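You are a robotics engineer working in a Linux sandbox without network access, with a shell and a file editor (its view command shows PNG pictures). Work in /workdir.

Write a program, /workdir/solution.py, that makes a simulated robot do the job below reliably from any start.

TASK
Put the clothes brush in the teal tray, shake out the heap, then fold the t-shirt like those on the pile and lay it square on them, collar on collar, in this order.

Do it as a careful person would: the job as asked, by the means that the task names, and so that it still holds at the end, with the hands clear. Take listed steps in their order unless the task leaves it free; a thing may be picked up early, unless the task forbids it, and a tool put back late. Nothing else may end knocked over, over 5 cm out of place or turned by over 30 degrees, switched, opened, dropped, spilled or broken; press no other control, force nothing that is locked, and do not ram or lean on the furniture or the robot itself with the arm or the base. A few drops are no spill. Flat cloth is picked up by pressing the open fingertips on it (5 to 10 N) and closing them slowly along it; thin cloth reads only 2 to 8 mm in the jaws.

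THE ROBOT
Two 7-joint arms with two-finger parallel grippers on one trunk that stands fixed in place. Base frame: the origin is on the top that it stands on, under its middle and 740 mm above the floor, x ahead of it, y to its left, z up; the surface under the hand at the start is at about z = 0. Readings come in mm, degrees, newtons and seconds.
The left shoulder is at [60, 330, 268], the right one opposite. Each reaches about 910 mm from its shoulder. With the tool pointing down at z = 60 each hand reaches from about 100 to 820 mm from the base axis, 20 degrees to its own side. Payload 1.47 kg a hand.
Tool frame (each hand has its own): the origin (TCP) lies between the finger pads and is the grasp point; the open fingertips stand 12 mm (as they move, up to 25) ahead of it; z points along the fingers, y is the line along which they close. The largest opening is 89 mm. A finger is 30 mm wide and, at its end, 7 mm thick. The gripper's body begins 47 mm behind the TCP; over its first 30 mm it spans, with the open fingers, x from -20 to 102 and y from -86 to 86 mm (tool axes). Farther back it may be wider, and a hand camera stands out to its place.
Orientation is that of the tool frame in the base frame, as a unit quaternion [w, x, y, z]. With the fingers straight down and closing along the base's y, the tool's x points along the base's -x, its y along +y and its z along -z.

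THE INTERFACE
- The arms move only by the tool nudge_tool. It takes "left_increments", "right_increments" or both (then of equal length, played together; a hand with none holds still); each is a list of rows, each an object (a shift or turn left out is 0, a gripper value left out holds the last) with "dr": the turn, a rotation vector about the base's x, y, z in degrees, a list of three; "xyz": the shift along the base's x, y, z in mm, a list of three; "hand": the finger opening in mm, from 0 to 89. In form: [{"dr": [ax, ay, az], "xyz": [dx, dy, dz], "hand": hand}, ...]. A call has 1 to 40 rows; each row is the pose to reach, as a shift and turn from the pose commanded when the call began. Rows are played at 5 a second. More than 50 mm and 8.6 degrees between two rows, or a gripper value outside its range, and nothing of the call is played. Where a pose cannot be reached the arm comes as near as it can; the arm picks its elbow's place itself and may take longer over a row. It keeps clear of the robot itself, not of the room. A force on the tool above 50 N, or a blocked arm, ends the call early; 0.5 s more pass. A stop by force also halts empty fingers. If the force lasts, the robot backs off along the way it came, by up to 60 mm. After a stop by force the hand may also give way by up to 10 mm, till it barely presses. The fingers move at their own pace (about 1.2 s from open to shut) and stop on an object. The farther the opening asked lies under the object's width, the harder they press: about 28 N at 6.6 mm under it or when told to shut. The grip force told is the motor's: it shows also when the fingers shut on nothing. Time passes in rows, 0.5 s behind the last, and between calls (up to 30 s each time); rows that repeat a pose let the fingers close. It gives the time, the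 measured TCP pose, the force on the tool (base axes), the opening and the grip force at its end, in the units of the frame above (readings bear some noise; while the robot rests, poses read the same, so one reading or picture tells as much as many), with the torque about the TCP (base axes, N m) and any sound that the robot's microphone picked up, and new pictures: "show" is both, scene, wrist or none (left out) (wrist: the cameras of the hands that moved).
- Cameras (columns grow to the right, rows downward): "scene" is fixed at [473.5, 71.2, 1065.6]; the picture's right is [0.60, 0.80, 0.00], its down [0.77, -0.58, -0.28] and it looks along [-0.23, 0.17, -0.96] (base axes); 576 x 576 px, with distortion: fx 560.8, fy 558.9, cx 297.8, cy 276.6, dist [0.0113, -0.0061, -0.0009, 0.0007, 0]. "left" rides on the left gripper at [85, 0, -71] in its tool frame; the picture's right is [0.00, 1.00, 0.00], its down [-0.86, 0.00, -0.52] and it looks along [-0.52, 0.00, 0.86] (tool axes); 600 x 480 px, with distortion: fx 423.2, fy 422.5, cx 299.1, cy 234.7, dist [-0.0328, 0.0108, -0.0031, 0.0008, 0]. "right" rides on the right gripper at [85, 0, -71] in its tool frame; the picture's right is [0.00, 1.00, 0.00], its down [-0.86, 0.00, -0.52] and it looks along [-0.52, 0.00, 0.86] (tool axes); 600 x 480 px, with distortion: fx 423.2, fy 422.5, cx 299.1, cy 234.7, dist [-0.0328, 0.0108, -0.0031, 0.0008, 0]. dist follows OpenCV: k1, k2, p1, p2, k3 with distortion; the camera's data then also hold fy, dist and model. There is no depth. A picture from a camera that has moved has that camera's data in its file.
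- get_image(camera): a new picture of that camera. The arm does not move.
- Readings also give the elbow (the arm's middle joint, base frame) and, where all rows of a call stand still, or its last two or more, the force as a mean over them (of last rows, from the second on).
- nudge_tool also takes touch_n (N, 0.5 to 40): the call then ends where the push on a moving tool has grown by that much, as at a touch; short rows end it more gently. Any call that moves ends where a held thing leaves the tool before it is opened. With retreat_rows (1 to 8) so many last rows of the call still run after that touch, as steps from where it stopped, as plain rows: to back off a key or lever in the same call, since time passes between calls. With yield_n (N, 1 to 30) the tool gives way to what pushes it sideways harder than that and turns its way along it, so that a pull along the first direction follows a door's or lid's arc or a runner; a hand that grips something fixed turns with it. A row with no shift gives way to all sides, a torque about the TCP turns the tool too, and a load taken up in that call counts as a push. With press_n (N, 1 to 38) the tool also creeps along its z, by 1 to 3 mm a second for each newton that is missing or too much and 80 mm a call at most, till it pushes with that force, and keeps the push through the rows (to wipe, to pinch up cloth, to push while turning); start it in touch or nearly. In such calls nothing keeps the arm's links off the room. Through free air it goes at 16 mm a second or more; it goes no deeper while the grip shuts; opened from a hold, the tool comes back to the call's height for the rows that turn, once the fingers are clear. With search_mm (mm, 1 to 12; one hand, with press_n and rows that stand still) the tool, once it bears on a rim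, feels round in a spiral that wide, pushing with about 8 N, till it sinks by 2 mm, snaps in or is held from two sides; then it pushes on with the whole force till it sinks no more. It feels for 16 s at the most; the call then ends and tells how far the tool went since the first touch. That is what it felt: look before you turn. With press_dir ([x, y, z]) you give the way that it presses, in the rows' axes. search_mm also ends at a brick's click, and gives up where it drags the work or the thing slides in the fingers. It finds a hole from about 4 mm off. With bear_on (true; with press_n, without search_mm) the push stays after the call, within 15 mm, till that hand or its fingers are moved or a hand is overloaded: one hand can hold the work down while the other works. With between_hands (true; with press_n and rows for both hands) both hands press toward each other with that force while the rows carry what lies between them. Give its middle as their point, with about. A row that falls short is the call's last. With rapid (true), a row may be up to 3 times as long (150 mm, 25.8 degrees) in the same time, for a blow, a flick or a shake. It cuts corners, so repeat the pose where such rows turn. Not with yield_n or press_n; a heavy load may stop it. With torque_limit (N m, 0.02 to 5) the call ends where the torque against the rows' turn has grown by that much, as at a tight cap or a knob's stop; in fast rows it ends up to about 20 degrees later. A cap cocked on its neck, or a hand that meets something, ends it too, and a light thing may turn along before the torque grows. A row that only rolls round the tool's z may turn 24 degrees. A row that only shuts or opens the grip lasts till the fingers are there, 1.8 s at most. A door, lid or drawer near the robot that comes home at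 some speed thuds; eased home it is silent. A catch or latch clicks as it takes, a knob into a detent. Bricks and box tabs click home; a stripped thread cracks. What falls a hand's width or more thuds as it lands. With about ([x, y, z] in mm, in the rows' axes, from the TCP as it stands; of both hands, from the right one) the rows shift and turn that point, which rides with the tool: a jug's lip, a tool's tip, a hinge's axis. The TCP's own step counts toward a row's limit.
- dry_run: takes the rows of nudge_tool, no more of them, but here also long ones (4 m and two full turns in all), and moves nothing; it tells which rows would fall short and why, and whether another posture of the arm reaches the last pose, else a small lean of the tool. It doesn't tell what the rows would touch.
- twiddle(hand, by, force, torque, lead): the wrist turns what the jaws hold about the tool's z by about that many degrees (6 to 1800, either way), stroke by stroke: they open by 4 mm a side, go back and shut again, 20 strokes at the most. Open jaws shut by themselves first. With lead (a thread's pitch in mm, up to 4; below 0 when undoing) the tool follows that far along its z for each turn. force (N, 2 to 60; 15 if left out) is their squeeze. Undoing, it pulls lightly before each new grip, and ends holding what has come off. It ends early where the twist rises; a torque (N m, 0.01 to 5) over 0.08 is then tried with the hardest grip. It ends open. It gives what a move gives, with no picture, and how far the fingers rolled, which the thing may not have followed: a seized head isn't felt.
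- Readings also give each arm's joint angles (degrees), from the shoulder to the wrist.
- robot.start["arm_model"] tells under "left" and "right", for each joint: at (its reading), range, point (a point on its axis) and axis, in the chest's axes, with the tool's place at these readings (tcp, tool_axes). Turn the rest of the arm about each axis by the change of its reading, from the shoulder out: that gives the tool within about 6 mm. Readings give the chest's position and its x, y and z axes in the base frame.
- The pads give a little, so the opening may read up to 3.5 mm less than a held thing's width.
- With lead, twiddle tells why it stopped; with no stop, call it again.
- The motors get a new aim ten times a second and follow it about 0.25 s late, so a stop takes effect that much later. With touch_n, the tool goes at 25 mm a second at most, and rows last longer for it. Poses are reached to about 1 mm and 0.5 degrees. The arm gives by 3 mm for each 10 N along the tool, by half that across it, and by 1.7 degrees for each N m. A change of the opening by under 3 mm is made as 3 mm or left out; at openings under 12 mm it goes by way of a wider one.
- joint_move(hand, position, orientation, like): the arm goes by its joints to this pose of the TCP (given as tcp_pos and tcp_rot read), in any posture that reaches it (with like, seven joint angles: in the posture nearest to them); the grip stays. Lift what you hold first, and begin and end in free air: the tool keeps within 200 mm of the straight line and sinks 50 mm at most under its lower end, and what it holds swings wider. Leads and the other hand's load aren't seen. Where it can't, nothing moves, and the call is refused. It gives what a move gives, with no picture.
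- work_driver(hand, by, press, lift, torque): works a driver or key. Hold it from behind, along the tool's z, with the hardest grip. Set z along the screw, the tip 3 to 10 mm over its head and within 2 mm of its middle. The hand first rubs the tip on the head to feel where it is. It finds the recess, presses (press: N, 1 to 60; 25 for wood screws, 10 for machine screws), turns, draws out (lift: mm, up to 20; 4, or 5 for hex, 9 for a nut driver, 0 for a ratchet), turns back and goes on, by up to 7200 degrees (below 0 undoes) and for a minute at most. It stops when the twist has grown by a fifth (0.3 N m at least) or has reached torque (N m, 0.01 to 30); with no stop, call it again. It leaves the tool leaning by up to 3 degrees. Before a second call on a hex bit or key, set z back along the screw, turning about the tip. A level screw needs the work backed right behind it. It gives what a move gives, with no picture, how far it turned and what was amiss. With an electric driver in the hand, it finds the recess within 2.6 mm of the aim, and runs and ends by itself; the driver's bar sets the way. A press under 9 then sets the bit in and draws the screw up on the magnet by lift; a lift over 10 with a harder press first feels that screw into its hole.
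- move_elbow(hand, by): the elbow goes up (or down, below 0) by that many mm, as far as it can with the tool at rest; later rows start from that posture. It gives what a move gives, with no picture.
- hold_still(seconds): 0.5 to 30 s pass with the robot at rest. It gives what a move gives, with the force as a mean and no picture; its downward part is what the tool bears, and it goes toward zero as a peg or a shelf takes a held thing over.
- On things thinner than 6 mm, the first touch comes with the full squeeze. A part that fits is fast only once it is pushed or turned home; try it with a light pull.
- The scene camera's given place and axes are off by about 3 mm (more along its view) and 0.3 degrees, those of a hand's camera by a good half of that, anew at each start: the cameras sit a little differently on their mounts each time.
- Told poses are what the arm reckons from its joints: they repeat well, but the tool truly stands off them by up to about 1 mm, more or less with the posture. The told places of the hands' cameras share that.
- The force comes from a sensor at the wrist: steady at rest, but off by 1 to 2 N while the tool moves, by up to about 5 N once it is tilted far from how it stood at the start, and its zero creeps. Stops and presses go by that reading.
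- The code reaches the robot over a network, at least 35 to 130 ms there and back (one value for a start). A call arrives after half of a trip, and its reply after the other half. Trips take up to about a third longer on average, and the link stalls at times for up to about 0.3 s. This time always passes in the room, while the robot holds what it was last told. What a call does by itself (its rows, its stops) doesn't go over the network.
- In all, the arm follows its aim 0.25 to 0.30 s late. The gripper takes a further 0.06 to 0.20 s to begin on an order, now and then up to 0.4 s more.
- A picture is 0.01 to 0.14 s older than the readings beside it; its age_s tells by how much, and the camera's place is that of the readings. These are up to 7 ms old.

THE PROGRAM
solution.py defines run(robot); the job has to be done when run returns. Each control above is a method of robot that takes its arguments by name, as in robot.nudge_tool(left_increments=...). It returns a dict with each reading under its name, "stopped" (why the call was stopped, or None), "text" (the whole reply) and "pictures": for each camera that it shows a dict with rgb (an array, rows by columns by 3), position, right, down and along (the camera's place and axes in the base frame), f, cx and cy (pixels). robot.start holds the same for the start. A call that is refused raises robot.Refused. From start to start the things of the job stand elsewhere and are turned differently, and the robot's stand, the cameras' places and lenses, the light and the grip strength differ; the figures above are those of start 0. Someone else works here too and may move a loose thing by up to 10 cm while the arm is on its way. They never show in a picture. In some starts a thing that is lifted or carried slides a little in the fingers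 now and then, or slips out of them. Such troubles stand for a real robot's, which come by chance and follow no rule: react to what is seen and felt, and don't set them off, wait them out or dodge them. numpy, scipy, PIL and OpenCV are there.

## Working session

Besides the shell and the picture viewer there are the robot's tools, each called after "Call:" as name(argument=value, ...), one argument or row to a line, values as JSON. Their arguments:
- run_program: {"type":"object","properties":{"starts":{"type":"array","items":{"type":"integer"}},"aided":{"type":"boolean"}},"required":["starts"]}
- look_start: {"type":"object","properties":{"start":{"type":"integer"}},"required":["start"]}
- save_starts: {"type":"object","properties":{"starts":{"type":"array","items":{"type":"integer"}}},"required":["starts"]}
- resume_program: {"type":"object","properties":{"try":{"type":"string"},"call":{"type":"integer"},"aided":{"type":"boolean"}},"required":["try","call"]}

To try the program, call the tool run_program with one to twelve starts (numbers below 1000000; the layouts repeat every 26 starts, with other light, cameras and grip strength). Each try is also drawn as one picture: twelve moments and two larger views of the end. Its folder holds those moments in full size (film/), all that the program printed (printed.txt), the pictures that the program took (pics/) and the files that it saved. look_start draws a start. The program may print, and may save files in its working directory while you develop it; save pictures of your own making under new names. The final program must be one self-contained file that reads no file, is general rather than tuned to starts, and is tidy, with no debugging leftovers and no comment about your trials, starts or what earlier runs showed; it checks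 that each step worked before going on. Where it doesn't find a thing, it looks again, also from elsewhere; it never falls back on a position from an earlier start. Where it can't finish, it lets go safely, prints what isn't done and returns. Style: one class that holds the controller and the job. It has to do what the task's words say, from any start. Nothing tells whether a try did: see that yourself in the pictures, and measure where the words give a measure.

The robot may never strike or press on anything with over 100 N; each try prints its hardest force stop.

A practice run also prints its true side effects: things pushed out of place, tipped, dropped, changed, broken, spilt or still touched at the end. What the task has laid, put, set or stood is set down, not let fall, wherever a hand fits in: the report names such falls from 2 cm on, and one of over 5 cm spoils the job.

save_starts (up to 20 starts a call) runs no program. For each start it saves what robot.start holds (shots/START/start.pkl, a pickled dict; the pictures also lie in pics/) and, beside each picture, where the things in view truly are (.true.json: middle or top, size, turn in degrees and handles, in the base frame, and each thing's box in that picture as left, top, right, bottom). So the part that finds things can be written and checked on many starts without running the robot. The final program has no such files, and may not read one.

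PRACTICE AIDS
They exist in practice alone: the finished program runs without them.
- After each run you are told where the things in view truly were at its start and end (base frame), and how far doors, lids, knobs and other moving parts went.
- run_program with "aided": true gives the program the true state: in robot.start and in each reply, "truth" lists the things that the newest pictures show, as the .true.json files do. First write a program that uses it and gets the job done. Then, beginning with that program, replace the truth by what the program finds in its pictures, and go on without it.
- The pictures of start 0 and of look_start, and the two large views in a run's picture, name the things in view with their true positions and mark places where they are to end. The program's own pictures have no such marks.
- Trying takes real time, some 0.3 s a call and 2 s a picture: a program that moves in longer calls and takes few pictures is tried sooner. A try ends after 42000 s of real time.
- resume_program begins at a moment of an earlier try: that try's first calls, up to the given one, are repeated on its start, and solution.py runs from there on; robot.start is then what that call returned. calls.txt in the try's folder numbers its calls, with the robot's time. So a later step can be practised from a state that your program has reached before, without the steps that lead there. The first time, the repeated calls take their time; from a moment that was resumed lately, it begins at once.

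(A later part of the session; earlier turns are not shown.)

```bash
cd /workdir && cat src/a_head.py src/b_see.py
```

```text
"""Put the brush in its tray, shake out the t-shirt, fold it and lay it on the pile.

Lengths are in mm and angles in degrees, in the base frame. All seeing is done in top views: the
hand cameras' pictures, projected on a level plane and scaled so that the bare table reads white.
"""
import contextlib
import itertools
import re

import cv2
import numpy as np
from scipy.ndimage import map_coordinates
from scipy.spatial.transform import Rotation

HANDS = ("left", "right")
OTHER = {"left": "right", "right": "left"}
SIDE = {"left": 1, "right": -1}
SHOULDER = {"left": np.array([60.0, 330.0, 268.0]), "right": np.array([60.0, -330.0, 268.0])}
OUTWARD = {"left": -90, "right": -270}                  # yaws that put each camera on its own side
ASIDE = {"left": (370, 420), "right": (370, -420)}      # where a hand waits

TIP = 24.5                          # the fingertips stand this far ahead of the TCP
PILE_TOP = 50

CELL = 2.0                          # size of a top view's pixel
CORNER = np.array([40.0, -440.0])   # place of a top view's first pixel
GRID = np.stack(np.meshgrid(np.arange(40, 680, CELL), np.arange(-440, 820, CELL)), -1)

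# The flat shirt, as (up from the hem, to the left of its middle line).
HEM_CORNER, ARMPIT, CUFF, SHOULDER_END = np.array([(0, 172), (282, 176), (360, 270), (435, 149.0)])
MIRROR = np.array([1, -1])
HALF = np.array([(0, 0), HEM_CORNER, ARMPIT, (268, 208), CUFF, SHOULDER_END, (470, 68), (482, 56), (465, 25)])
SHIRT = np.vstack([HALF, HALF[::-1] * MIRROR])
PRINT = np.array([(272, -20), (272, 20), (300, 29), (340, 20), (382, 0), (340, -20), (300, -29)])
SEAMS = [np.array(seam) * (1, side) for side in (1, -1) for seam in (
    [(18, 0), (18, 165)], [ARMPIT, (320, 150), (370, 143), SHOULDER_END], [(465, 72), (450, 45), (446, 0)])]
HEM_LINE, SIDE_LINE = np.array([(50, 172), HEM_CORNER, (0, 0)]), np.array([(20, 172), (260, 176)])
SHOULDER_LINE, CUFF_LINE = np.array([(420, 173), SHOULDER_END, (455, 103)]), np.array([(330, 250), CUFF, (378, 241)])
LOWER_BODY = np.array([(150, 174), HEM_CORNER, HEM_CORNER * MIRROR, (150, -174)])
COLLAR_LINE, COLLAR = np.array([SHOULDER_END, (465, 80)]), 476
SHIRT_AREA = 172000.0


# ---------------------------------------------------------------- geometry

def unit(v):
    return np.asarray(v, float) / max(np.linalg.norm(v), 1e-9)


def left_of(v):
    """The vector turned by a quarter turn, anticlockwise."""
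    return np.array([-v[1], v[0]])


def heading(v):
    return np.degrees(np.arctan2(v[1], v[0]))


def direction(angle):
    return np.array([np.cos(np.radians(angle)), np.sin(np.radians(angle))])


def wrap(angle, period=360):
    return (angle + period / 2) % period - period / 2


def tilt(lean):
    """The turn that swings a downward tool toward the level vector lean, by its length."""
    return Rotation.from_rotvec([lean[1], -lean[0], 0], degrees=True)


def attitude(yaw, lean):
    return tilt(lean) * Rotation.from_euler("yz", [180, yaw], degrees=True)


def bearing(hand, point):
    return heading(np.asarray(point[:2]) - SHOULDER[hand][:2])


def lean_to_reach(hand, point):
    """The least lean with which the hand gets to a point far from or close to its shoulder."""
    offset = np.asarray(point, float) - SHOULDER[hand]
    radius = np.hypot(*offset[:2])
    if radius < 220:
        return unit(offset[:2]) * (radius - 220) / 4.7
    angles = np.radians(np.arange(0, 91))
    along = radius * np.sin(angles) - offset[2] * np.cos(angles) - 247 - TIP
    across = np.abs(radius * np.cos(angles) + offset[2] * np.sin(angles)) - 76
    wrist = np.hypot(along, across)
    return unit(offset[:2]) * (np.argmax(wrist < 615) if wrist.min() < 615 else wrist.argmin())


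def level_line(hand, point, wish):
    """The closing line nearest to wish on which both fingertips touch, however the hand must lean."""
    lean = lean_to_reach(hand, np.r_[point, 0])
    lines = (direction(heading(wish) + turn) for turn in sorted(range(-90, 91, 3), key=abs))
    return next(line for line in lines if abs(line @ lean) < 4)


def choose_yaws(points, closings, turn=0.0, ends=None, beside=None):
    """Yaws for closing along these lines that suit the wrists and keep the cameras apart.

    The hands go on to the points ends, turning by turn on the way; beside is where an idle hand is.
    """
    ends = ends or points

    def cost(yaws):
        twists = [abs(yaws[h] + t - bearing(h, p[h]) + 180) for h in points
                  for p, t in ((points, 0), (ends, turn))]
        total = sum(twist + 20 * max(0, twist - 165) for twist in twists)
        if len(points) == 2:
            left, right = ([points[h] - k * direction(yaws[h]) for k in (0, 85)] for h in HANDS)
            gap = min(np.linalg.norm(a - b) for a in left for b in right)
            total += 100 * max(0, 125 - gap)
        elif beside is not None:
            total += sum(100 * max(0, 140 - np.linalg.norm(points[h] - 85 * direction(yaws[h]) - beside))
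                         for h in points)
        return total

    options = [wrap(heading(closings[h]) - 90, 180) + np.arange(-540, 181, 180) for h in points]
    return min((dict(zip(points, yaws)) for yaws in itertools.product(*options)), key=cost)


def each(hands=HANDS, step=70, hold=0, **goal):
    """A leg with the same goal for these hands; a value may also be given per hand, as a dict."""
    leg = {h: {k: v[h] if isinstance(v, dict) else v for k, v in goal.items()} for h in hands}
    return {**leg, "step": step, "hold": hold}


def pair(middle, angle, span):
    """Places of two hands, span apart about middle; angle points from the right to the left."""
    return {h: np.asarray(middle) + SIDE[h] * span / 2 * direction(angle) for h in HANDS}


def assignments(ends):
    """The ways to give an edge's two ends to the hands without crossing the arms."""
    ways = sorted((dict(zip(HANDS, order)) for order in (ends, ends[::-1])),
                  key=lambda way: way["right"][1] - way["left"][1])
    return [way for way in ways if abs(wrap(heading(way["left"] - way["right"]) - 90)) < 112
            and all(140 < np.linalg.norm(way[h] - SHOULDER[h][:2]) < 790
                    and np.linalg.norm(way[h] - SHOULDER[OTHER[h]][:2]) > 185 for h in HANDS)]


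def airing_place(angle):
    """Where two hands hold the shirt up: toward the nearer hand's side, to keep the arms apart."""
    return np.array([400, -20 - 80 * np.cos(np.radians(angle))])


# ---------------------------------------------------------------- seeing

def project(picture, points):
    """Columns and rows at which the picture shows these points."""
    rays = points - np.asarray(picture["position"], float)
    depth = np.maximum(rays @ np.asarray(picture["along"]), 1e-3)
    x = np.clip(rays @ np.asarray(picture["right"]) / depth, -2, 2)
    y = np.clip(rays @ np.asarray(picture["down"]) / depth, -2, 2)
    k1, k2, p1, p2, k3 = picture.get("dist", [0] * 5)
    r2 = x * x + y * y
    gain = 1 + r2 * (k1 + r2 * (k2 + r2 * k3))
    u = picture["f"] * (x * gain + 2 * p1 * x * y + p2 * (r2 + 2 * x * x)) + picture["cx"]
    v = picture.get("fy", picture["f"]) * (y * gain + p1 * (r2 + 2 * y * y) + 2 * p2 * x * y)
    return np.where(r2 < 2, u, -1), v + picture["cy"]


def top_view(pictures, height):
    """Log colours of the plane at this height, relative to the table; NaN where it is unseen."""
    points = np.dstack([GRID, np.full(GRID.shape[:2], height)])
    view = np.full(points.shape, np.nan, np.float32)
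    nearest = np.full(GRID.shape[:2], np.inf)
    for picture in pictures:
        rows, columns = picture["rgb"].shape[:2]
        u, v = project(picture, points)
        seen = (u > 1) & (u < columns - 2) & (v > 1) & (v < rows - 2)
        seen &= (v < 0.6 * rows) | (abs(u - columns / 2) < columns / 6)   # above or between fingers
        colours = np.log(4 + cv2.remap(np.asarray(picture["rgb"], np.float32), u.astype(np.float32),
                                       v.astype(np.float32), cv2.INTER_LINEAR))
        red, yellow = hues(colours)
        table = seen & (GRID[..., 0] < 590) & (abs(red + 0.05) < 0.14) & (abs(yellow - 0.08) < 0.18)
        colours -= np.median(colours[table], 0) if table.sum() > 200 else (4.55, 4.6, 4.53)
        distance = np.linalg.norm(GRID - picture["position"][:2], axis=-1)
        better = seen & (distance < nearest)
        view[better], nearest[better] = colours[better], distance[better]
    return view


def hues(view):
    """How much redder than green, and how much greener than blue, each pixel is."""
    smooth = cv2.GaussianBlur(view, (3, 3), 0)
    return smooth[..., 0] - smooth[..., 1], smooth[..., 1] - smooth[..., 2]


def morph(mask, operation, size):
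    kernel = cv2.getStructuringElement(cv2.MORPH_ELLIPSE, (int(size / CELL) | 1,) * 2)
    return cv2.morphologyEx(mask.astype(np.uint8), operation, kernel) > 0


def blobs(mask):
    """The mask's connected parts with their holes filled, the largest first."""
    contours = cv2.findContours(mask.astype(np.uint8), cv2.RETR_EXTERNAL, cv2.CHAIN_APPROX_NONE)[0]
    return [cv2.drawContours(np.zeros(mask.shape, np.uint8), [c], 0, 1, -1) > 0
            for c in sorted(contours, key=cv2.contourArea, reverse=True)[:6]]


def print_mask(view):
    red, yellow = hues(view)
    purple = (red > 0.1) & (yellow < 0.05) & (view[..., 1] < -0.3) & (GRID[..., 0] < 595)
    return morph(purple, cv2.MORPH_OPEN, 6)


def table_edge(view):
    """How far ahead the table ends."""
    bare = np.nan_to_num(view[..., 2], nan=-9) > -0.4
    ends = GRID[0, -1 - bare[:, ::-1].argmax(1), 0]
    ends = ends[bare.any(1) & (ends > 560) & (ends < 650)]
    return np.median(ends) if len(ends) else 560


def cloth_mask(view, pale=True):
    """Orange cloth with its print. Pale takes in what daylight bleaches, but also wood on the table."""
    red, yellow = hues(view)
    orange = (red > 0.3) & (red + yellow > 0.68)
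    if pale:
        on_table = (GRID[..., 0] < table_edge(view) - 6) & (GRID[..., 1] > -365)
        orange |= (red > 0.22) & (red + yellow > 0.42) & on_table
    orange = morph(orange, cv2.MORPH_OPEN, 6)
    printed = morph(print_mask(view), cv2.MORPH_DILATE, 10) & morph(orange, cv2.MORPH_CLOSE, 90)
    return morph(orange | printed, cv2.MORPH_CLOSE, 6)


def brush_mask(view):
    red, yellow = hues(view)
    wood = (red > 0.08) & (red < 0.38) & (yellow > 0.16) & (yellow < 0.55)
    return morph(wood & (GRID[..., 0] < 606), cv2.MORPH_OPEN, 14)


def tray_mask(view):
    red, yellow = hues(view)
    return morph((red < -0.35) & (yellow < 0.04), cv2.MORPH_OPEN, 6)


def sample(image, points):
    """The image's values at these places of the plane."""
    cells = (np.asarray(points) - CORNER) / CELL
    return map_coordinates(image.astype(np.float32), [cells[..., 1], cells[..., 0]], order=1)


def rectangle(mask):
    """The smallest rectangle round a mask: middle, long axis, length and width."""
    box = cv2.boxPoints(cv2.minAreaRect(GRID[mask].astype(np.float32))).astype(float)
    short, long = sorted((box[1] - box[0], box[2] - box[1]), key=np.linalg.norm)
    return {"middle": box.mean(0), "axis": unit(long), "length": np.linalg.norm(long) + CELL,
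            "width": np.linalg.norm(short) + CELL}


def find_rectangle(mask, lengths, widths):
    """The largest well filled part of the mask with a length and a width in these ranges."""
    for blob in blobs(mask):
        box = rectangle(blob)
        if (lengths[0] < box["length"] < lengths[1] and widths[0] < box["width"] < widths[1]
                and blob.sum() * CELL ** 2 > 0.7 * box["length"] * box["width"]):
            return box
    return None


def see_brush(pictures, base=0):
    return find_rectangle(brush_mask(top_view(pictures, base + 28)), (92, 135), (24, 54))


def see_tray(pictures):
    return find_rectangle(tray_mask(top_view(pictures, 18)), (148, 180), (64, 92))


def lies_in(brush, tray):
    if not brush:
        return False
    along, across = abs(in_frame((tray["middle"], tray["axis"]), brush["middle"]))
    return along < 28 and across < 22 and abs(brush["axis"] @ tray["axis"]) > 0.94


def print_middle(view, mask):
    """The middle of the picture printed on this cloth; NaN if none shows."""
    parts = blobs(print_mask(view) & mask)
    return GRID[parts[0]].mean(0) if parts and parts[0].sum() > 300 else np.full(2, np.nan)


def see_pile(pictures):
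    """The pile's rectangle, with its axis pointing from the collar to the fold, and its print's place."""
    mask = morph(cloth_mask(top_view(pictures, PILE_TOP - 8), False) & (GRID[..., 1] > 230), cv2.MORPH_OPEN, 30)
    pile = find_rectangle(mask, (205, 290), (185, 260))
    if pile:
        if abs(pile["axis"][1]) > abs(pile["axis"][0]):
            pile.update(axis=left_of(pile["axis"]), length=pile["width"], width=pile["length"])
        pile["axis"] = pile["axis"] * np.sign(pile["axis"][0])
        pile.update(frame=(pile["middle"], pile["axis"]), print=print_middle(top_view(pictures, PILE_TOP), mask))
    return pile


def outline(mask):
    """The mask's edge, anticlockwise, as points 3 mm apart."""
    contours = cv2.findContours(mask.astype(np.uint8), cv2.RETR_EXTERNAL, cv2.CHAIN_APPROX_NONE)[0]
    contour = max(contours, key=len)
    points = CORNER + CELL * contour[::1 if cv2.contourArea(contour, True) > 0 else -1, 0]
    points = np.mean([np.roll(points, k, 0) for k in (-1, 0, 1)], 0)
    points = np.vstack([points, points[:1]])
    way = np.r_[0, np.cumsum(np.linalg.norm(np.diff(points, axis=0), axis=1))]
    return np.stack([np.interp(np.arange(0, way[-1], 3), way, points[:, k]) for k in (0, 1)], 1)


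def corners(edge, reach=10):
    """Indices of the outline's outward corners, and by how much it turns at each point."""
    before, after = edge - np.roll(edge, reach, 0), np.roll(edge, -reach, 0) - edge
    turn = np.degrees(np.arctan2(before[:, 0] * after[:, 1] - before[:, 1] * after[:, 0],
                                 (before * after).sum(1)))
    peak = np.max([np.roll(turn, k) for k in range(-reach, reach + 1)], 0)
    return np.flatnonzero((turn > 35) & (turn >= peak)), turn


def grip_point(mask, point, radius=32):
    """A place on the table just inside the cloth at this point of its edge."""
    cloth = GRID[mask & (GRID[..., 0] < 598)]
    nearest = cloth[np.linalg.norm(cloth - point, axis=1).argmin()]
    return cloth[np.linalg.norm(cloth - nearest, axis=1) < radius].mean(0)


def in_frame(frame, points):
    """Points as (up the shirt from its hem, to the left of its middle line)."""
    origin, up = frame
    return (np.asarray(points) - origin) @ np.array([up, left_of(up)]).T


def from_frame(frame, along, across):
    origin, up = frame
    return origin + np.multiply.outer(along, up) + np.multiply.outer(across, left_of(up))


def profile(cloth, axis, stations, half=6):
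    """The cloth's lowest and highest other coordinate at these stations of one axis."""
    slices = [cloth[abs(cloth[:, axis] - station) < half, 1 - axis] for station in stations]
    return np.array([(s.min(), s.max()) if len(s) else (np.nan, np.nan) for s in slices])


def outermost(mask, frame, side, low, high):
    """The point of the cloth that lies farthest to one side, between two heights of the shirt."""
    cloth = in_frame(frame, GRID[mask])
    return from_frame(frame, *cloth[(side * cloth[:, 1] + 1000 * (cloth[:, 0] > low) * (cloth[:, 0] < high)).argmax()])


def creases(view, mask):
    """The strength of dark lines, seams and folds, on the cloth."""
    shade = cv2.GaussianBlur(np.nan_to_num(view[..., :2].mean(-1)), (0, 0), 0.8)
    valleys = cv2.morphologyEx(shade, cv2.MORPH_BLACKHAT, np.ones((7, 7), np.uint8))
    return valleys * morph(mask & ~morph(print_mask(view), cv2.MORPH_DILATE, 12), cv2.MORPH_ERODE, 12)


def match_shirt(view, mask):
    """The frame in which a flat shirt best explains the cloth's outline, seams and print."""
    step = 3
    clues = [mask, ~mask, morph(mask, cv2.MORPH_GRADIENT, 6) & (GRID[..., 0] < table_edge(view)),
             print_mask(view) & mask, np.clip(creases(view, mask) - 0.05, 0, 0.1)]
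    clues = [cv2.blur(clue.astype(np.float32), (step, step))[:400:step, ::step] for clue in clues]

    def drawn(frame, lines, blur=0.0):
        image = np.zeros((121, 121), np.float32)
        lines = [np.round(16 * (from_frame(frame, *line.T) / (step * CELL) + 60)).astype(np.int32) for line in lines]
        if blur:
            return cv2.GaussianBlur(cv2.polylines(image, lines, False, 1, shift=4), (0, 0), blur)
        return cv2.fillPoly(image, lines, 1, shift=4)

    def fit(angle):
        frame = (-270 * direction(angle), direction(angle))
        whole, body = drawn(frame, [SHIRT]), drawn(frame, [np.clip(SHIRT, (0, -172), (500, 172))])
        weights = [whole, -0.1 * whole - 0.2 * body, 18 * drawn(frame, [SHIRT], 1.2),
                   25 * drawn(frame, [PRINT]), 120 * drawn(frame, SEAMS, 1.0)]
        score = sum(cv2.filter2D(clue, -1, weight, borderType=cv2.BORDER_CONSTANT)
                    for clue, weight in zip(clues, weights))
        row, column = np.unravel_index(score.argmax(), score.shape)
        return score.max(), angle, (GRID[row * step, column * step] + frame[0], frame[1])

    rough = sorted(map(fit, range(0, 360, 6)), key=lambda found: -found[0])[:3]
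    fine = (fit(found[1] + turn) for found in rough for turn in (-3, -1.5, 0, 1.5, 3))
    return refine(mask, max(fine, key=lambda found: found[0])[2])


def dotted(line):
    """Points about 8 mm apart along a line."""
    return np.vstack([np.linspace(a, b, int(np.linalg.norm(b - a) / 8) + 2) for a, b in zip(line, line[1:])])


def refine(mask, frame, line=SHIRT, capture=9):
    """The frame, shifted and turned to fit a line of the flat shirt to the outline near it."""
    edge, model = outline(mask), dotted(line)
    for limit in np.maximum(capture - 2 * np.arange(30), 9):
        gaps = np.linalg.norm(from_frame(frame, *model.T)[:, None] - edge, axis=-1)
        near = (gaps.min(1) < limit) & (edge[gaps.argmin(1), 0] < 600)
        if near.sum() < 50:
            break
        ours, seen = model[near], edge[gaps.argmin(1)[near]]
        spread = (ours - ours.mean(0)).T @ (seen - seen.mean(0))
        up = unit([spread[0, 0] + spread[1, 1], spread[0, 1] - spread[1, 0]])
        frame = (from_frame((seen.mean(0), up), *-ours.mean(0)), up)
    return frame


def misfit(mask, frame, lines, sides=(1, -1)):
    """How far the cloth's outline lies, nearly everywhere, from these lines of the flat shirt's."""
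    edge = outline(mask)
    dots = [from_frame(frame, *(dotted(line) * (1, side)).T) for line in lines for side in sides]
    dots = [np.minimum(points, (max(edge[:, 0].max(), 600), np.inf)) for points in dots]   # cloth may hang over
    return max(np.percentile(np.linalg.norm(points[:, None] - edge, axis=-1).min(1), 90) for points in dots)


def clear_edges(mask, frame):
    """The shirt's edges that two hands could hold: how doubtful each is, its name and its ends."""
    def ends(where, *points):
        return [from_frame(where, *point + 12 * unit(point - (240, 0))) for point in points]

    skewed = refine(mask, frame, LOWER_BODY, 45)
    edges = [(2 * misfit(mask, where, [HEM_LINE]) + extra, "hem", ends(where, HEM_CORNER, HEM_CORNER * MIRROR))
             for where, extra in ((frame, -16), (skewed, -4))]
    edges.append((8 + misfit(mask, frame, [SHOULDER_LINE]), "shoulders",
                  ends(frame, SHOULDER_END, SHOULDER_END * MIRROR)))
    for side in (1, -1):
        for doubt, line, end in ((35, CUFF_LINE, CUFF), (45, SHOULDER_LINE, SHOULDER_END)):
            edges.append((doubt + misfit(mask, frame, [SIDE_LINE, line], [side]), "side",
                          ends(frame, HEM_CORNER * (1, side), end * (1, side))))
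    return edges


def shows_front(view, mask, frame):
    along, across = np.moveaxis(in_frame(frame, GRID), -1, 0)
    return (print_mask(view) & mask & (abs(along - 320) < 75) & (abs(across) < 50)).sum() > 40


def creased(view, mask, frame, low, high, half):
    """The percentage of creases in this part of the cloth."""
    along, across = np.moveaxis(in_frame(frame, GRID), -1, 0)
    part = (along > low) & (along < high) & (abs(across) < half)
    return 100 * (creases(view, mask)[part] > 0.15).sum() / max(part.sum(), 1)
```

```bash
cd /workdir && sed -n 1,330p src/c_job.py
```

```text
# ---------------------------------------------------------------- the robot and its job

class ShirtFolder:
    """Moves the arms and does the job. A step that fails raises RuntimeError."""

    ROWS = 30                         # the most rows in one call
    ROUNDS = 12                       # the most regrasps to get the shirt open
    ATTEMPTS = 4                      # how often the folding is begun at the most
    LAST_CALL = 700                   # the folding is not begun anew after so many seconds

    def __init__(self, robot):
        self.robot = robot
        self.reading = robot.start
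        self.aim = {h: self.pose(h) for h in HANDS}
        self.unloaded = {h: np.zeros(3) for h in HANDS}
        self.pile = None
        self.shaken = False
        self.stacked = False          # whether the shirt has been taken over the pile
        self.leeway = 0               # mm added to the limits of the checks; grows with each attempt

    def note(self, *words):
        pass

    # ------------------------------------------------------------ moving

    def pose(self, hand):
        """The measured pose, in the form of an aim: x, y, z of the fingertips, yaw, lean x, lean y."""
        w, x, y, z = self.reading[hand + "_tcp_rot"]
        turn = Rotation.from_quat([x, y, z, w])
        fingers = turn.apply([0, 0, 1.0])
        tips = self.reading[hand + "_tcp_pos"] + TIP * fingers
        lean = unit(fingers[:2]) * np.degrees(np.arctan2(np.hypot(*fingers[:2]), -fingers[2]))
        yaw = heading((tilt(lean).inv() * turn).apply([-1.0, 0, 0]))
        middle = bearing(hand, tips) - 180
        return np.r_[tips, middle + wrap(yaw - middle), lean]

    def force(self, hand):
        return np.array(self.reading[hand + "_force"]) - self.unloaded[hand]

    def holds_cloth(self, hand):
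        return 1.2 < self.reading[hand + "_opening"] < 24

    def path(self, legs, most_turn):
        """The rows of these legs: per hand that moves, a list of (aim, opening or None)."""
        hands = [h for h in HANDS if any(h in leg for leg in legs)]
        now = {h: self.aim[h] for h in hands}
        rows = {h: [] for h in hands}
        for leg in legs:
            goals, count = {}, 1
            for hand in hands:
                wish, goal = leg.get(hand, {}), now[hand].copy()
                goal[:2] = wish.get("at", goal[:2])
                goal[2] = wish.get("z", goal[2])
                if "at" in wish or "z" in wish:
                    middle = bearing(hand, goal) - 180
                    goal[3] = np.clip(wish.get("yaw", goal[3]), middle - 170, middle + 170)
                    goal[4:] = lean_to_reach(hand, goal[:3]) + wish.get("lean", 0)
                change = goal - now[hand]
                count = max(count, np.linalg.norm(change[:3]) / leg.get("step", 70),
                            np.linalg.norm(change[3:]) / most_turn)
                goals[hand] = goal
            count = int(np.ceil(count))
            for hand in hands:
                way = np.linspace(now[hand], goals[hand], count + 1)[1:]
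                rows[hand] += zip([*way, *[goals[hand]] * leg.get("hold", 0)],
                                  itertools.chain([leg.get(hand, {}).get("opening")], itertools.repeat(None)))
            now = goals
        return rows

    def increments(self, hand, rows):
        """These rows as the robot takes them: shifts and turns of the TCP from the present aim."""
        start = attitude(self.aim[hand][3], self.aim[hand][4:])
        origin = self.aim[hand][:3] - start.apply([0, 0, TIP])
        increments, turn = [], np.zeros(3)
        for aim, opening in rows:
            goal = attitude(aim[3], aim[4:])
            least = (goal * start.inv()).as_rotvec(degrees=True)
            turn = min(least, least - 360 * unit(least), key=lambda way: np.linalg.norm(way - turn))
            increments.append({"xyz": (aim[:3] - goal.apply([0, 0, TIP]) - origin).tolist(), "dr": turn.tolist(),
                               **({} if opening is None else {"hand": float(opening)})})
        return increments

    def move(self, *legs, show="none", touch=None):
        """Play legs one after the other; with touch, return whether a touch ended them.

        A leg maps a hand to its goal (at, z, yaw, lean, opening; what is left out stays) and may
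        give step (mm a row) and hold (rows to wait at its end).
        """
        rows = self.path(legs, 6 if touch else 18)
        options = {"touch_n": touch} if touch else {"rapid": True}
        while left := min(map(len, rows.values()), default=0):
            count = min(left, self.ROWS)
            options.update({h + "_increments": self.increments(h, rows[h][:count]) for h in rows})
            try:
                self.reading = self.robot.nudge_tool(show=show if count == left else "none", **options)
            except self.robot.Refused as refusal:
                self.reading = self.robot.hold_still(seconds=0.5)
                self.aim.update({h: self.pose(h) for h in rows})
                raise RuntimeError(f"a move was refused: {refusal}") from None
            short = re.search(r"out of reach.*?row (\d+)", self.reading["text"])
            count = np.clip(int(short[1]), 1, count) if short else count
            off = max(np.linalg.norm(self.pose(h)[:3] - rows[h][count - 1][0][:3]) for h in rows)
            ended = self.reading["stopped"] or (off > 30 and "out of reach")
            self.aim.update({h: self.pose(h) if ended or short else rows[h][count - 1][0] for h in rows})
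            if ended and touch:
                return True
            if ended:
                raise RuntimeError(f"a move ended early: {ended}")
            rows = {h: rows[h][count:] for h in rows}
        return False

    def can_reach(self, *legs):
        """Whether the arms could play these legs; nothing moves."""
        rows = self.path([{**leg, "step": 150, "hold": 0} for leg in legs], 30)
        reply = self.robot.dry_run(**{h + "_increments": self.increments(h, rows[h][:40]) for h in rows})
        return "fall short" not in reply["text"]

    def swing(self, hand, aim):
        """Take a hand to this aim by its joints, into the posture with the elbow straight up."""
        turn = attitude(aim[3], aim[4:])
        toward = -SIDE[hand] * bearing(hand, aim)
        posture = np.array([toward, -15, 0, 105, 0, 90, toward + SIDE[hand] * (aim[3] + 180)])
        with contextlib.suppress(self.robot.Refused):
            self.reading = self.robot.joint_move(hand=hand, position=(aim[:3] - turn.apply([0, 0, TIP])).tolist(),
                                                 orientation=np.roll(turn.as_quat(), 1).tolist(), like=posture.tolist())
        self.aim[hand] = self.pose(hand)

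    def untwist(self, most=180):
        """Undo the twist that the upper arms gather as they move, unless it is more than most."""
        for hand in HANDS:
            twist = self.reading[hand + "_joint angles"][2]
            if not -38 < twist < 56 and abs(twist) < most:
                self.swing(hand, self.aim[hand])
                self.note("swung", hand, twist, np.array(self.reading[hand + "_joint angles"]))

    def watch(self, places, z=490, yaws=OUTWARD, opening=89):
        """Take the hands' cameras to these places and return their pictures."""
        rise = {h: max(self.aim[h][2], 130) for h in places}
        self.move(each(places, 100, z=rise), each(places, 110, 2, at=places, z=z, yaw=yaws, opening=opening),
                  show="wrist")
        for hand in places:
            self.aim[hand] = self.pose(hand)
            self.unloaded[hand] = np.array(self.reading[hand + "_force"])
        return [self.reading["pictures"][h] for h in places]

    def stand_aside(self, hands):
        """Open these hands and take them to their own sides; by the joints, if the straight way is barred."""
        try:
            self.move(each(hands, 30, z={h: self.aim[h][2] + 8 for h in hands}, opening=60, hold=2))
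            self.watch({h: ASIDE[h] for h in hands}, 380)
        except RuntimeError:
            for hand in hands * 2:
                self.swing(hand, np.r_[ASIDE[hand], 380, OUTWARD[hand], 0, 0])

    # ------------------------------------------------------------ the brush

    def search(self, what, finder, order):
        """Look along the table from several places until finder finds the thing."""
        for x, y in itertools.product((400, 490, 310), order):
            found = finder(self.watch({"left" if y > 0 else "right": (x, y)}, 450))
            if found:
                return found
        raise RuntimeError(f"the {what} is nowhere to be seen")

    def support(self, point):
        """The height of what a thing at this point lies on."""
        along, across = abs(in_frame(self.pile["frame"], point))
        return PILE_TOP if along < self.pile["length"] / 2 and across < self.pile["width"] / 2 else 0

    def find_pile(self):
        self.pile = self.search("pile", see_pile, (545, 620, 470))

    def holds_brush(self):
        return 28 < self.reading["left_opening"] < 42

    def pick_brush(self):
        brush = self.search("brush", see_brush, (420, 270, 680, -300))
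        base = self.support(brush["middle"])
        for z in (150, 125, 125):
            yaw = wrap(heading(brush["axis"]), 180) - 180
            closer = see_brush(self.watch({"left": brush["middle"]}, base + z, yaw, 70), base)
            if not closer:
                raise RuntimeError("the brush has moved")
            brush, shift = closer, np.linalg.norm(closer["middle"] - brush["middle"])
            if shift < 12:
                break
        yaw = wrap(heading(brush["axis"]), 180) - 180
        self.move(each(["left"], at=brush["middle"], yaw=yaw, z=base + 85), each(["left"], 25, z=base + 42))
        if self.move(each(["left"], 10, z=base + 13), touch=5):
            raise RuntimeError("the fingers met something above the brush")
        self.move(each(["left"], opening=25))
        if not self.holds_brush():
            self.move(each(["left"], opening=60))
            raise RuntimeError("the brush is not in the fingers")
        self.move(each(["left"], 40, z=base + 110))

    def set_brush_down(self, tray):
        for _ in range(3):
            yaw = wrap(heading(tray["axis"]), 180) - 180
            beside = tray["middle"] - 45 * direction(yaw) + 125 * left_of(direction(yaw))
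            tray = see_tray(self.watch({"left": beside}, 230, yaw, None)) or tray
            yaw = wrap(heading(tray["axis"]), 180) - 180
            self.move(each(["left"], at=tray["middle"], yaw=yaw, z=100), each(["left"], 25, z=46))
            self.move(each(["left"], 8, z=17.5), touch=5)
            if self.aim["left"][2] < 25:
                break
        self.move(each(["left"], opening=46), each(["left"], 30, z=60))

    def put_brush_away(self):
        self.watch({"right": (370, -300)})
        self.find_pile()
        tray = None
        for _ in range(12):
            try:
                if not (tray and self.holds_brush()):
                    tray = self.search("tray", see_tray, (680, 760, 590))
                    if lies_in(see_brush([self.reading["pictures"]["left"]], 4), tray):
                        return
                    self.pick_brush()
                self.set_brush_down(tray)
            except RuntimeError as trouble:
                self.note("trouble", trouble)
        raise RuntimeError("the brush is not in the tray")

    # ------------------------------------------------------------ handling cloth

    def look(self):
        """A top view of the work place and the shirt's mask in it."""
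        for x in (370, 440, 300):
            view = top_view(self.watch({"left": (x, 260), "right": (x, -300)}), 5)
            self.untwist()
            parts = blobs(cloth_mask(view) & (GRID[..., 1] < self.pile["middle"][1] - 140))
            if parts and parts[0].sum() * CELL ** 2 > 0.06 * SHIRT_AREA:
                return view, parts[0]
        raise RuntimeError("the t-shirt is nowhere to be seen")

    def feel_down(self, hands, force, floor):
        """Lower these hands until they touch; return the heights at which they press with this force."""
        for _ in range(6):
            loose = [h for h in hands if self.force(h)[2] < 2 and self.aim[h][2] > floor]
            if loose:
                self.move(each(loose, z={h: self.aim[h][2] - 3.5 for h in loose}))
        self.note("pressed")
        return {h: self.aim[h][2] + np.clip(0.3 * (self.force(h)[2] - force), -1.5, 8) for h in hands}

    @staticmethod
    def approach(held, lines, yaws, top=3, opening=40):
        """The legs that set the open fingers on cloth this high, one of them on the point held."""
        middles = {h: held[h] - opening / 2 * lines[h] for h in held}
        return [each(held, 100, at=middles, z=top + 110, yaw=yaws, opening=opening),
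                each(held, 40, z=top + 32), each(held, 16, z=top), each(held, z=top - 3)]

    def pinch(self, held, lines, yaws, top=3, opening=40):
        """Pinch flat cloth: both fingertips press on it, then one slides up to the other along the line."""
        for _ in range(2):
            self.move(*self.approach(held, lines, yaws, top, opening))
            heights = self.feel_down(held, 5, top - 20)
            self.move(each(held, z=heights), each(held, 7.5, 2, at=held, opening=0))
            self.note("pinched")
            held = {h: held[h] + 10 * lines[h] for h in held if not self.holds_cloth(h)}
            if not held:
                return
        raise RuntimeError("the fingers caught no cloth")

    def pinch_corner(self, hand, point, outward, top=3):
        """Pinch a corner or a tail of the heap across its width, and lift it a little."""
        lines = {hand: level_line(hand, point, left_of(outward))}
        held = {hand: point + 22 * lines[hand]}
        self.pinch(held, lines, choose_yaws(held, lines, beside=self.aim[OTHER[hand]][:2]), top, 44)
        self.move(each([hand], 40, z=top + 110))
        self.check_hold([hand])

    def check_hold(self, hands=HANDS):
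        if not all(map(self.holds_cloth, hands)):
            raise RuntimeError("the cloth is not in the fingers")

    def release(self, onward, hands=HANDS, stroke=45, rise=0):
        """Open the fingers while going onward, and stroke the cloth's edge flat with them."""
        def leg(step, way, up, **more):
            return each(hands, step, at={h: self.aim[h][:2] + way * np.asarray(onward) for h in hands},
                        z={h: self.aim[h][2] + up for h in hands}, **more)

        self.check_hold(hands)
        self.move(leg(7, 20, 0, opening=40), leg(13, stroke, rise), leg(35, stroke, 65))

    def let_go(self):
        """Lay down on the mat whatever cloth the hands hold up, and take them out of the way."""
        holding = [h for h in HANDS if self.holds_cloth(h) and self.aim[h][2] > 45]
        self.stand_aside([h for h in HANDS if h not in holding])
        if holding:
            span = min(np.linalg.norm(self.aim["left"][:2] - self.aim["right"][:2]), 500) * (len(holding) - 1)
            with contextlib.suppress(RuntimeError):
                self.move(each(holding, z=480), each(holding, at=pair((480, -20), 90, span)),
                          each(holding, 50, at=pair((290, -20), 90, span), z=15))
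            self.stand_aside(holding)

    # ------------------------------------------------------------ shaking out and spreading

    def hang_and_catch(self, hand):
        """Shake what one hand holds, trail it over the mat and pinch its far end with the other."""
        other, side = OTHER[hand], SIDE[hand]
        shake = [{hand: dict(z=200), other: dict(z=max(self.aim[other][2], 200), opening=89)},
                 {hand: dict(at=(390, -side * 60), z=640, yaw=OUTWARD[hand]), "step": 80,
                  other: dict(at=(370, -side * 440), z=380, yaw=OUTWARD[other])},
                 *[each([hand], 140, z=z) for z in (550, 640, 550, 640)]]
        for size in (1, 0.55):        # what hangs short is trailed on a shorter and lower way
            self.move(*shake, each([hand], 50, at=(390, -20 - side * (430 * size - 300)), z=595 * size),
                      each([hand], 55, at=(390, -20 - side * (220 * size - 300)), z=350 * size),
                      {hand: dict(at=(390, -20 + side * 300), z=190 * size ** 2), "step": 55,
                       other: dict(at=(370, -20 - side * 230), z=395)}, show="wrist")
            self.check_hold([hand])
            holder = self.aim[hand][:2]
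            view = top_view([self.reading["pictures"][other]], 6)
            parts = blobs(cloth_mask(view) & (side * GRID[..., 1] < side * holder[1] - 90))
            if parts:
                cloth = GRID[parts[0]]
                point = grip_point(parts[0], cloth[np.linalg.norm(cloth - holder, axis=1).argmax()])
                self.note("tail", view, parts[0], [point])
                if np.linalg.norm(point - holder) > 200 * size ** 0.3:
                    return self.pinch_corner(other, point, point - holder)
            shake = [each([hand], z=330)]
        raise RuntimeError("no end of the t-shirt lies on the table")

    def shake_out(self, mask):
        """Lift the heap by a corner, shake it, work round to holding two far ends, and lay it down."""
        edge = outline(mask)
        indices, turn = corners(edge, 7)
        handy = (abs(edge[:, 0] - 380) < 205) & (abs(edge[:, 1]) < 270)
```

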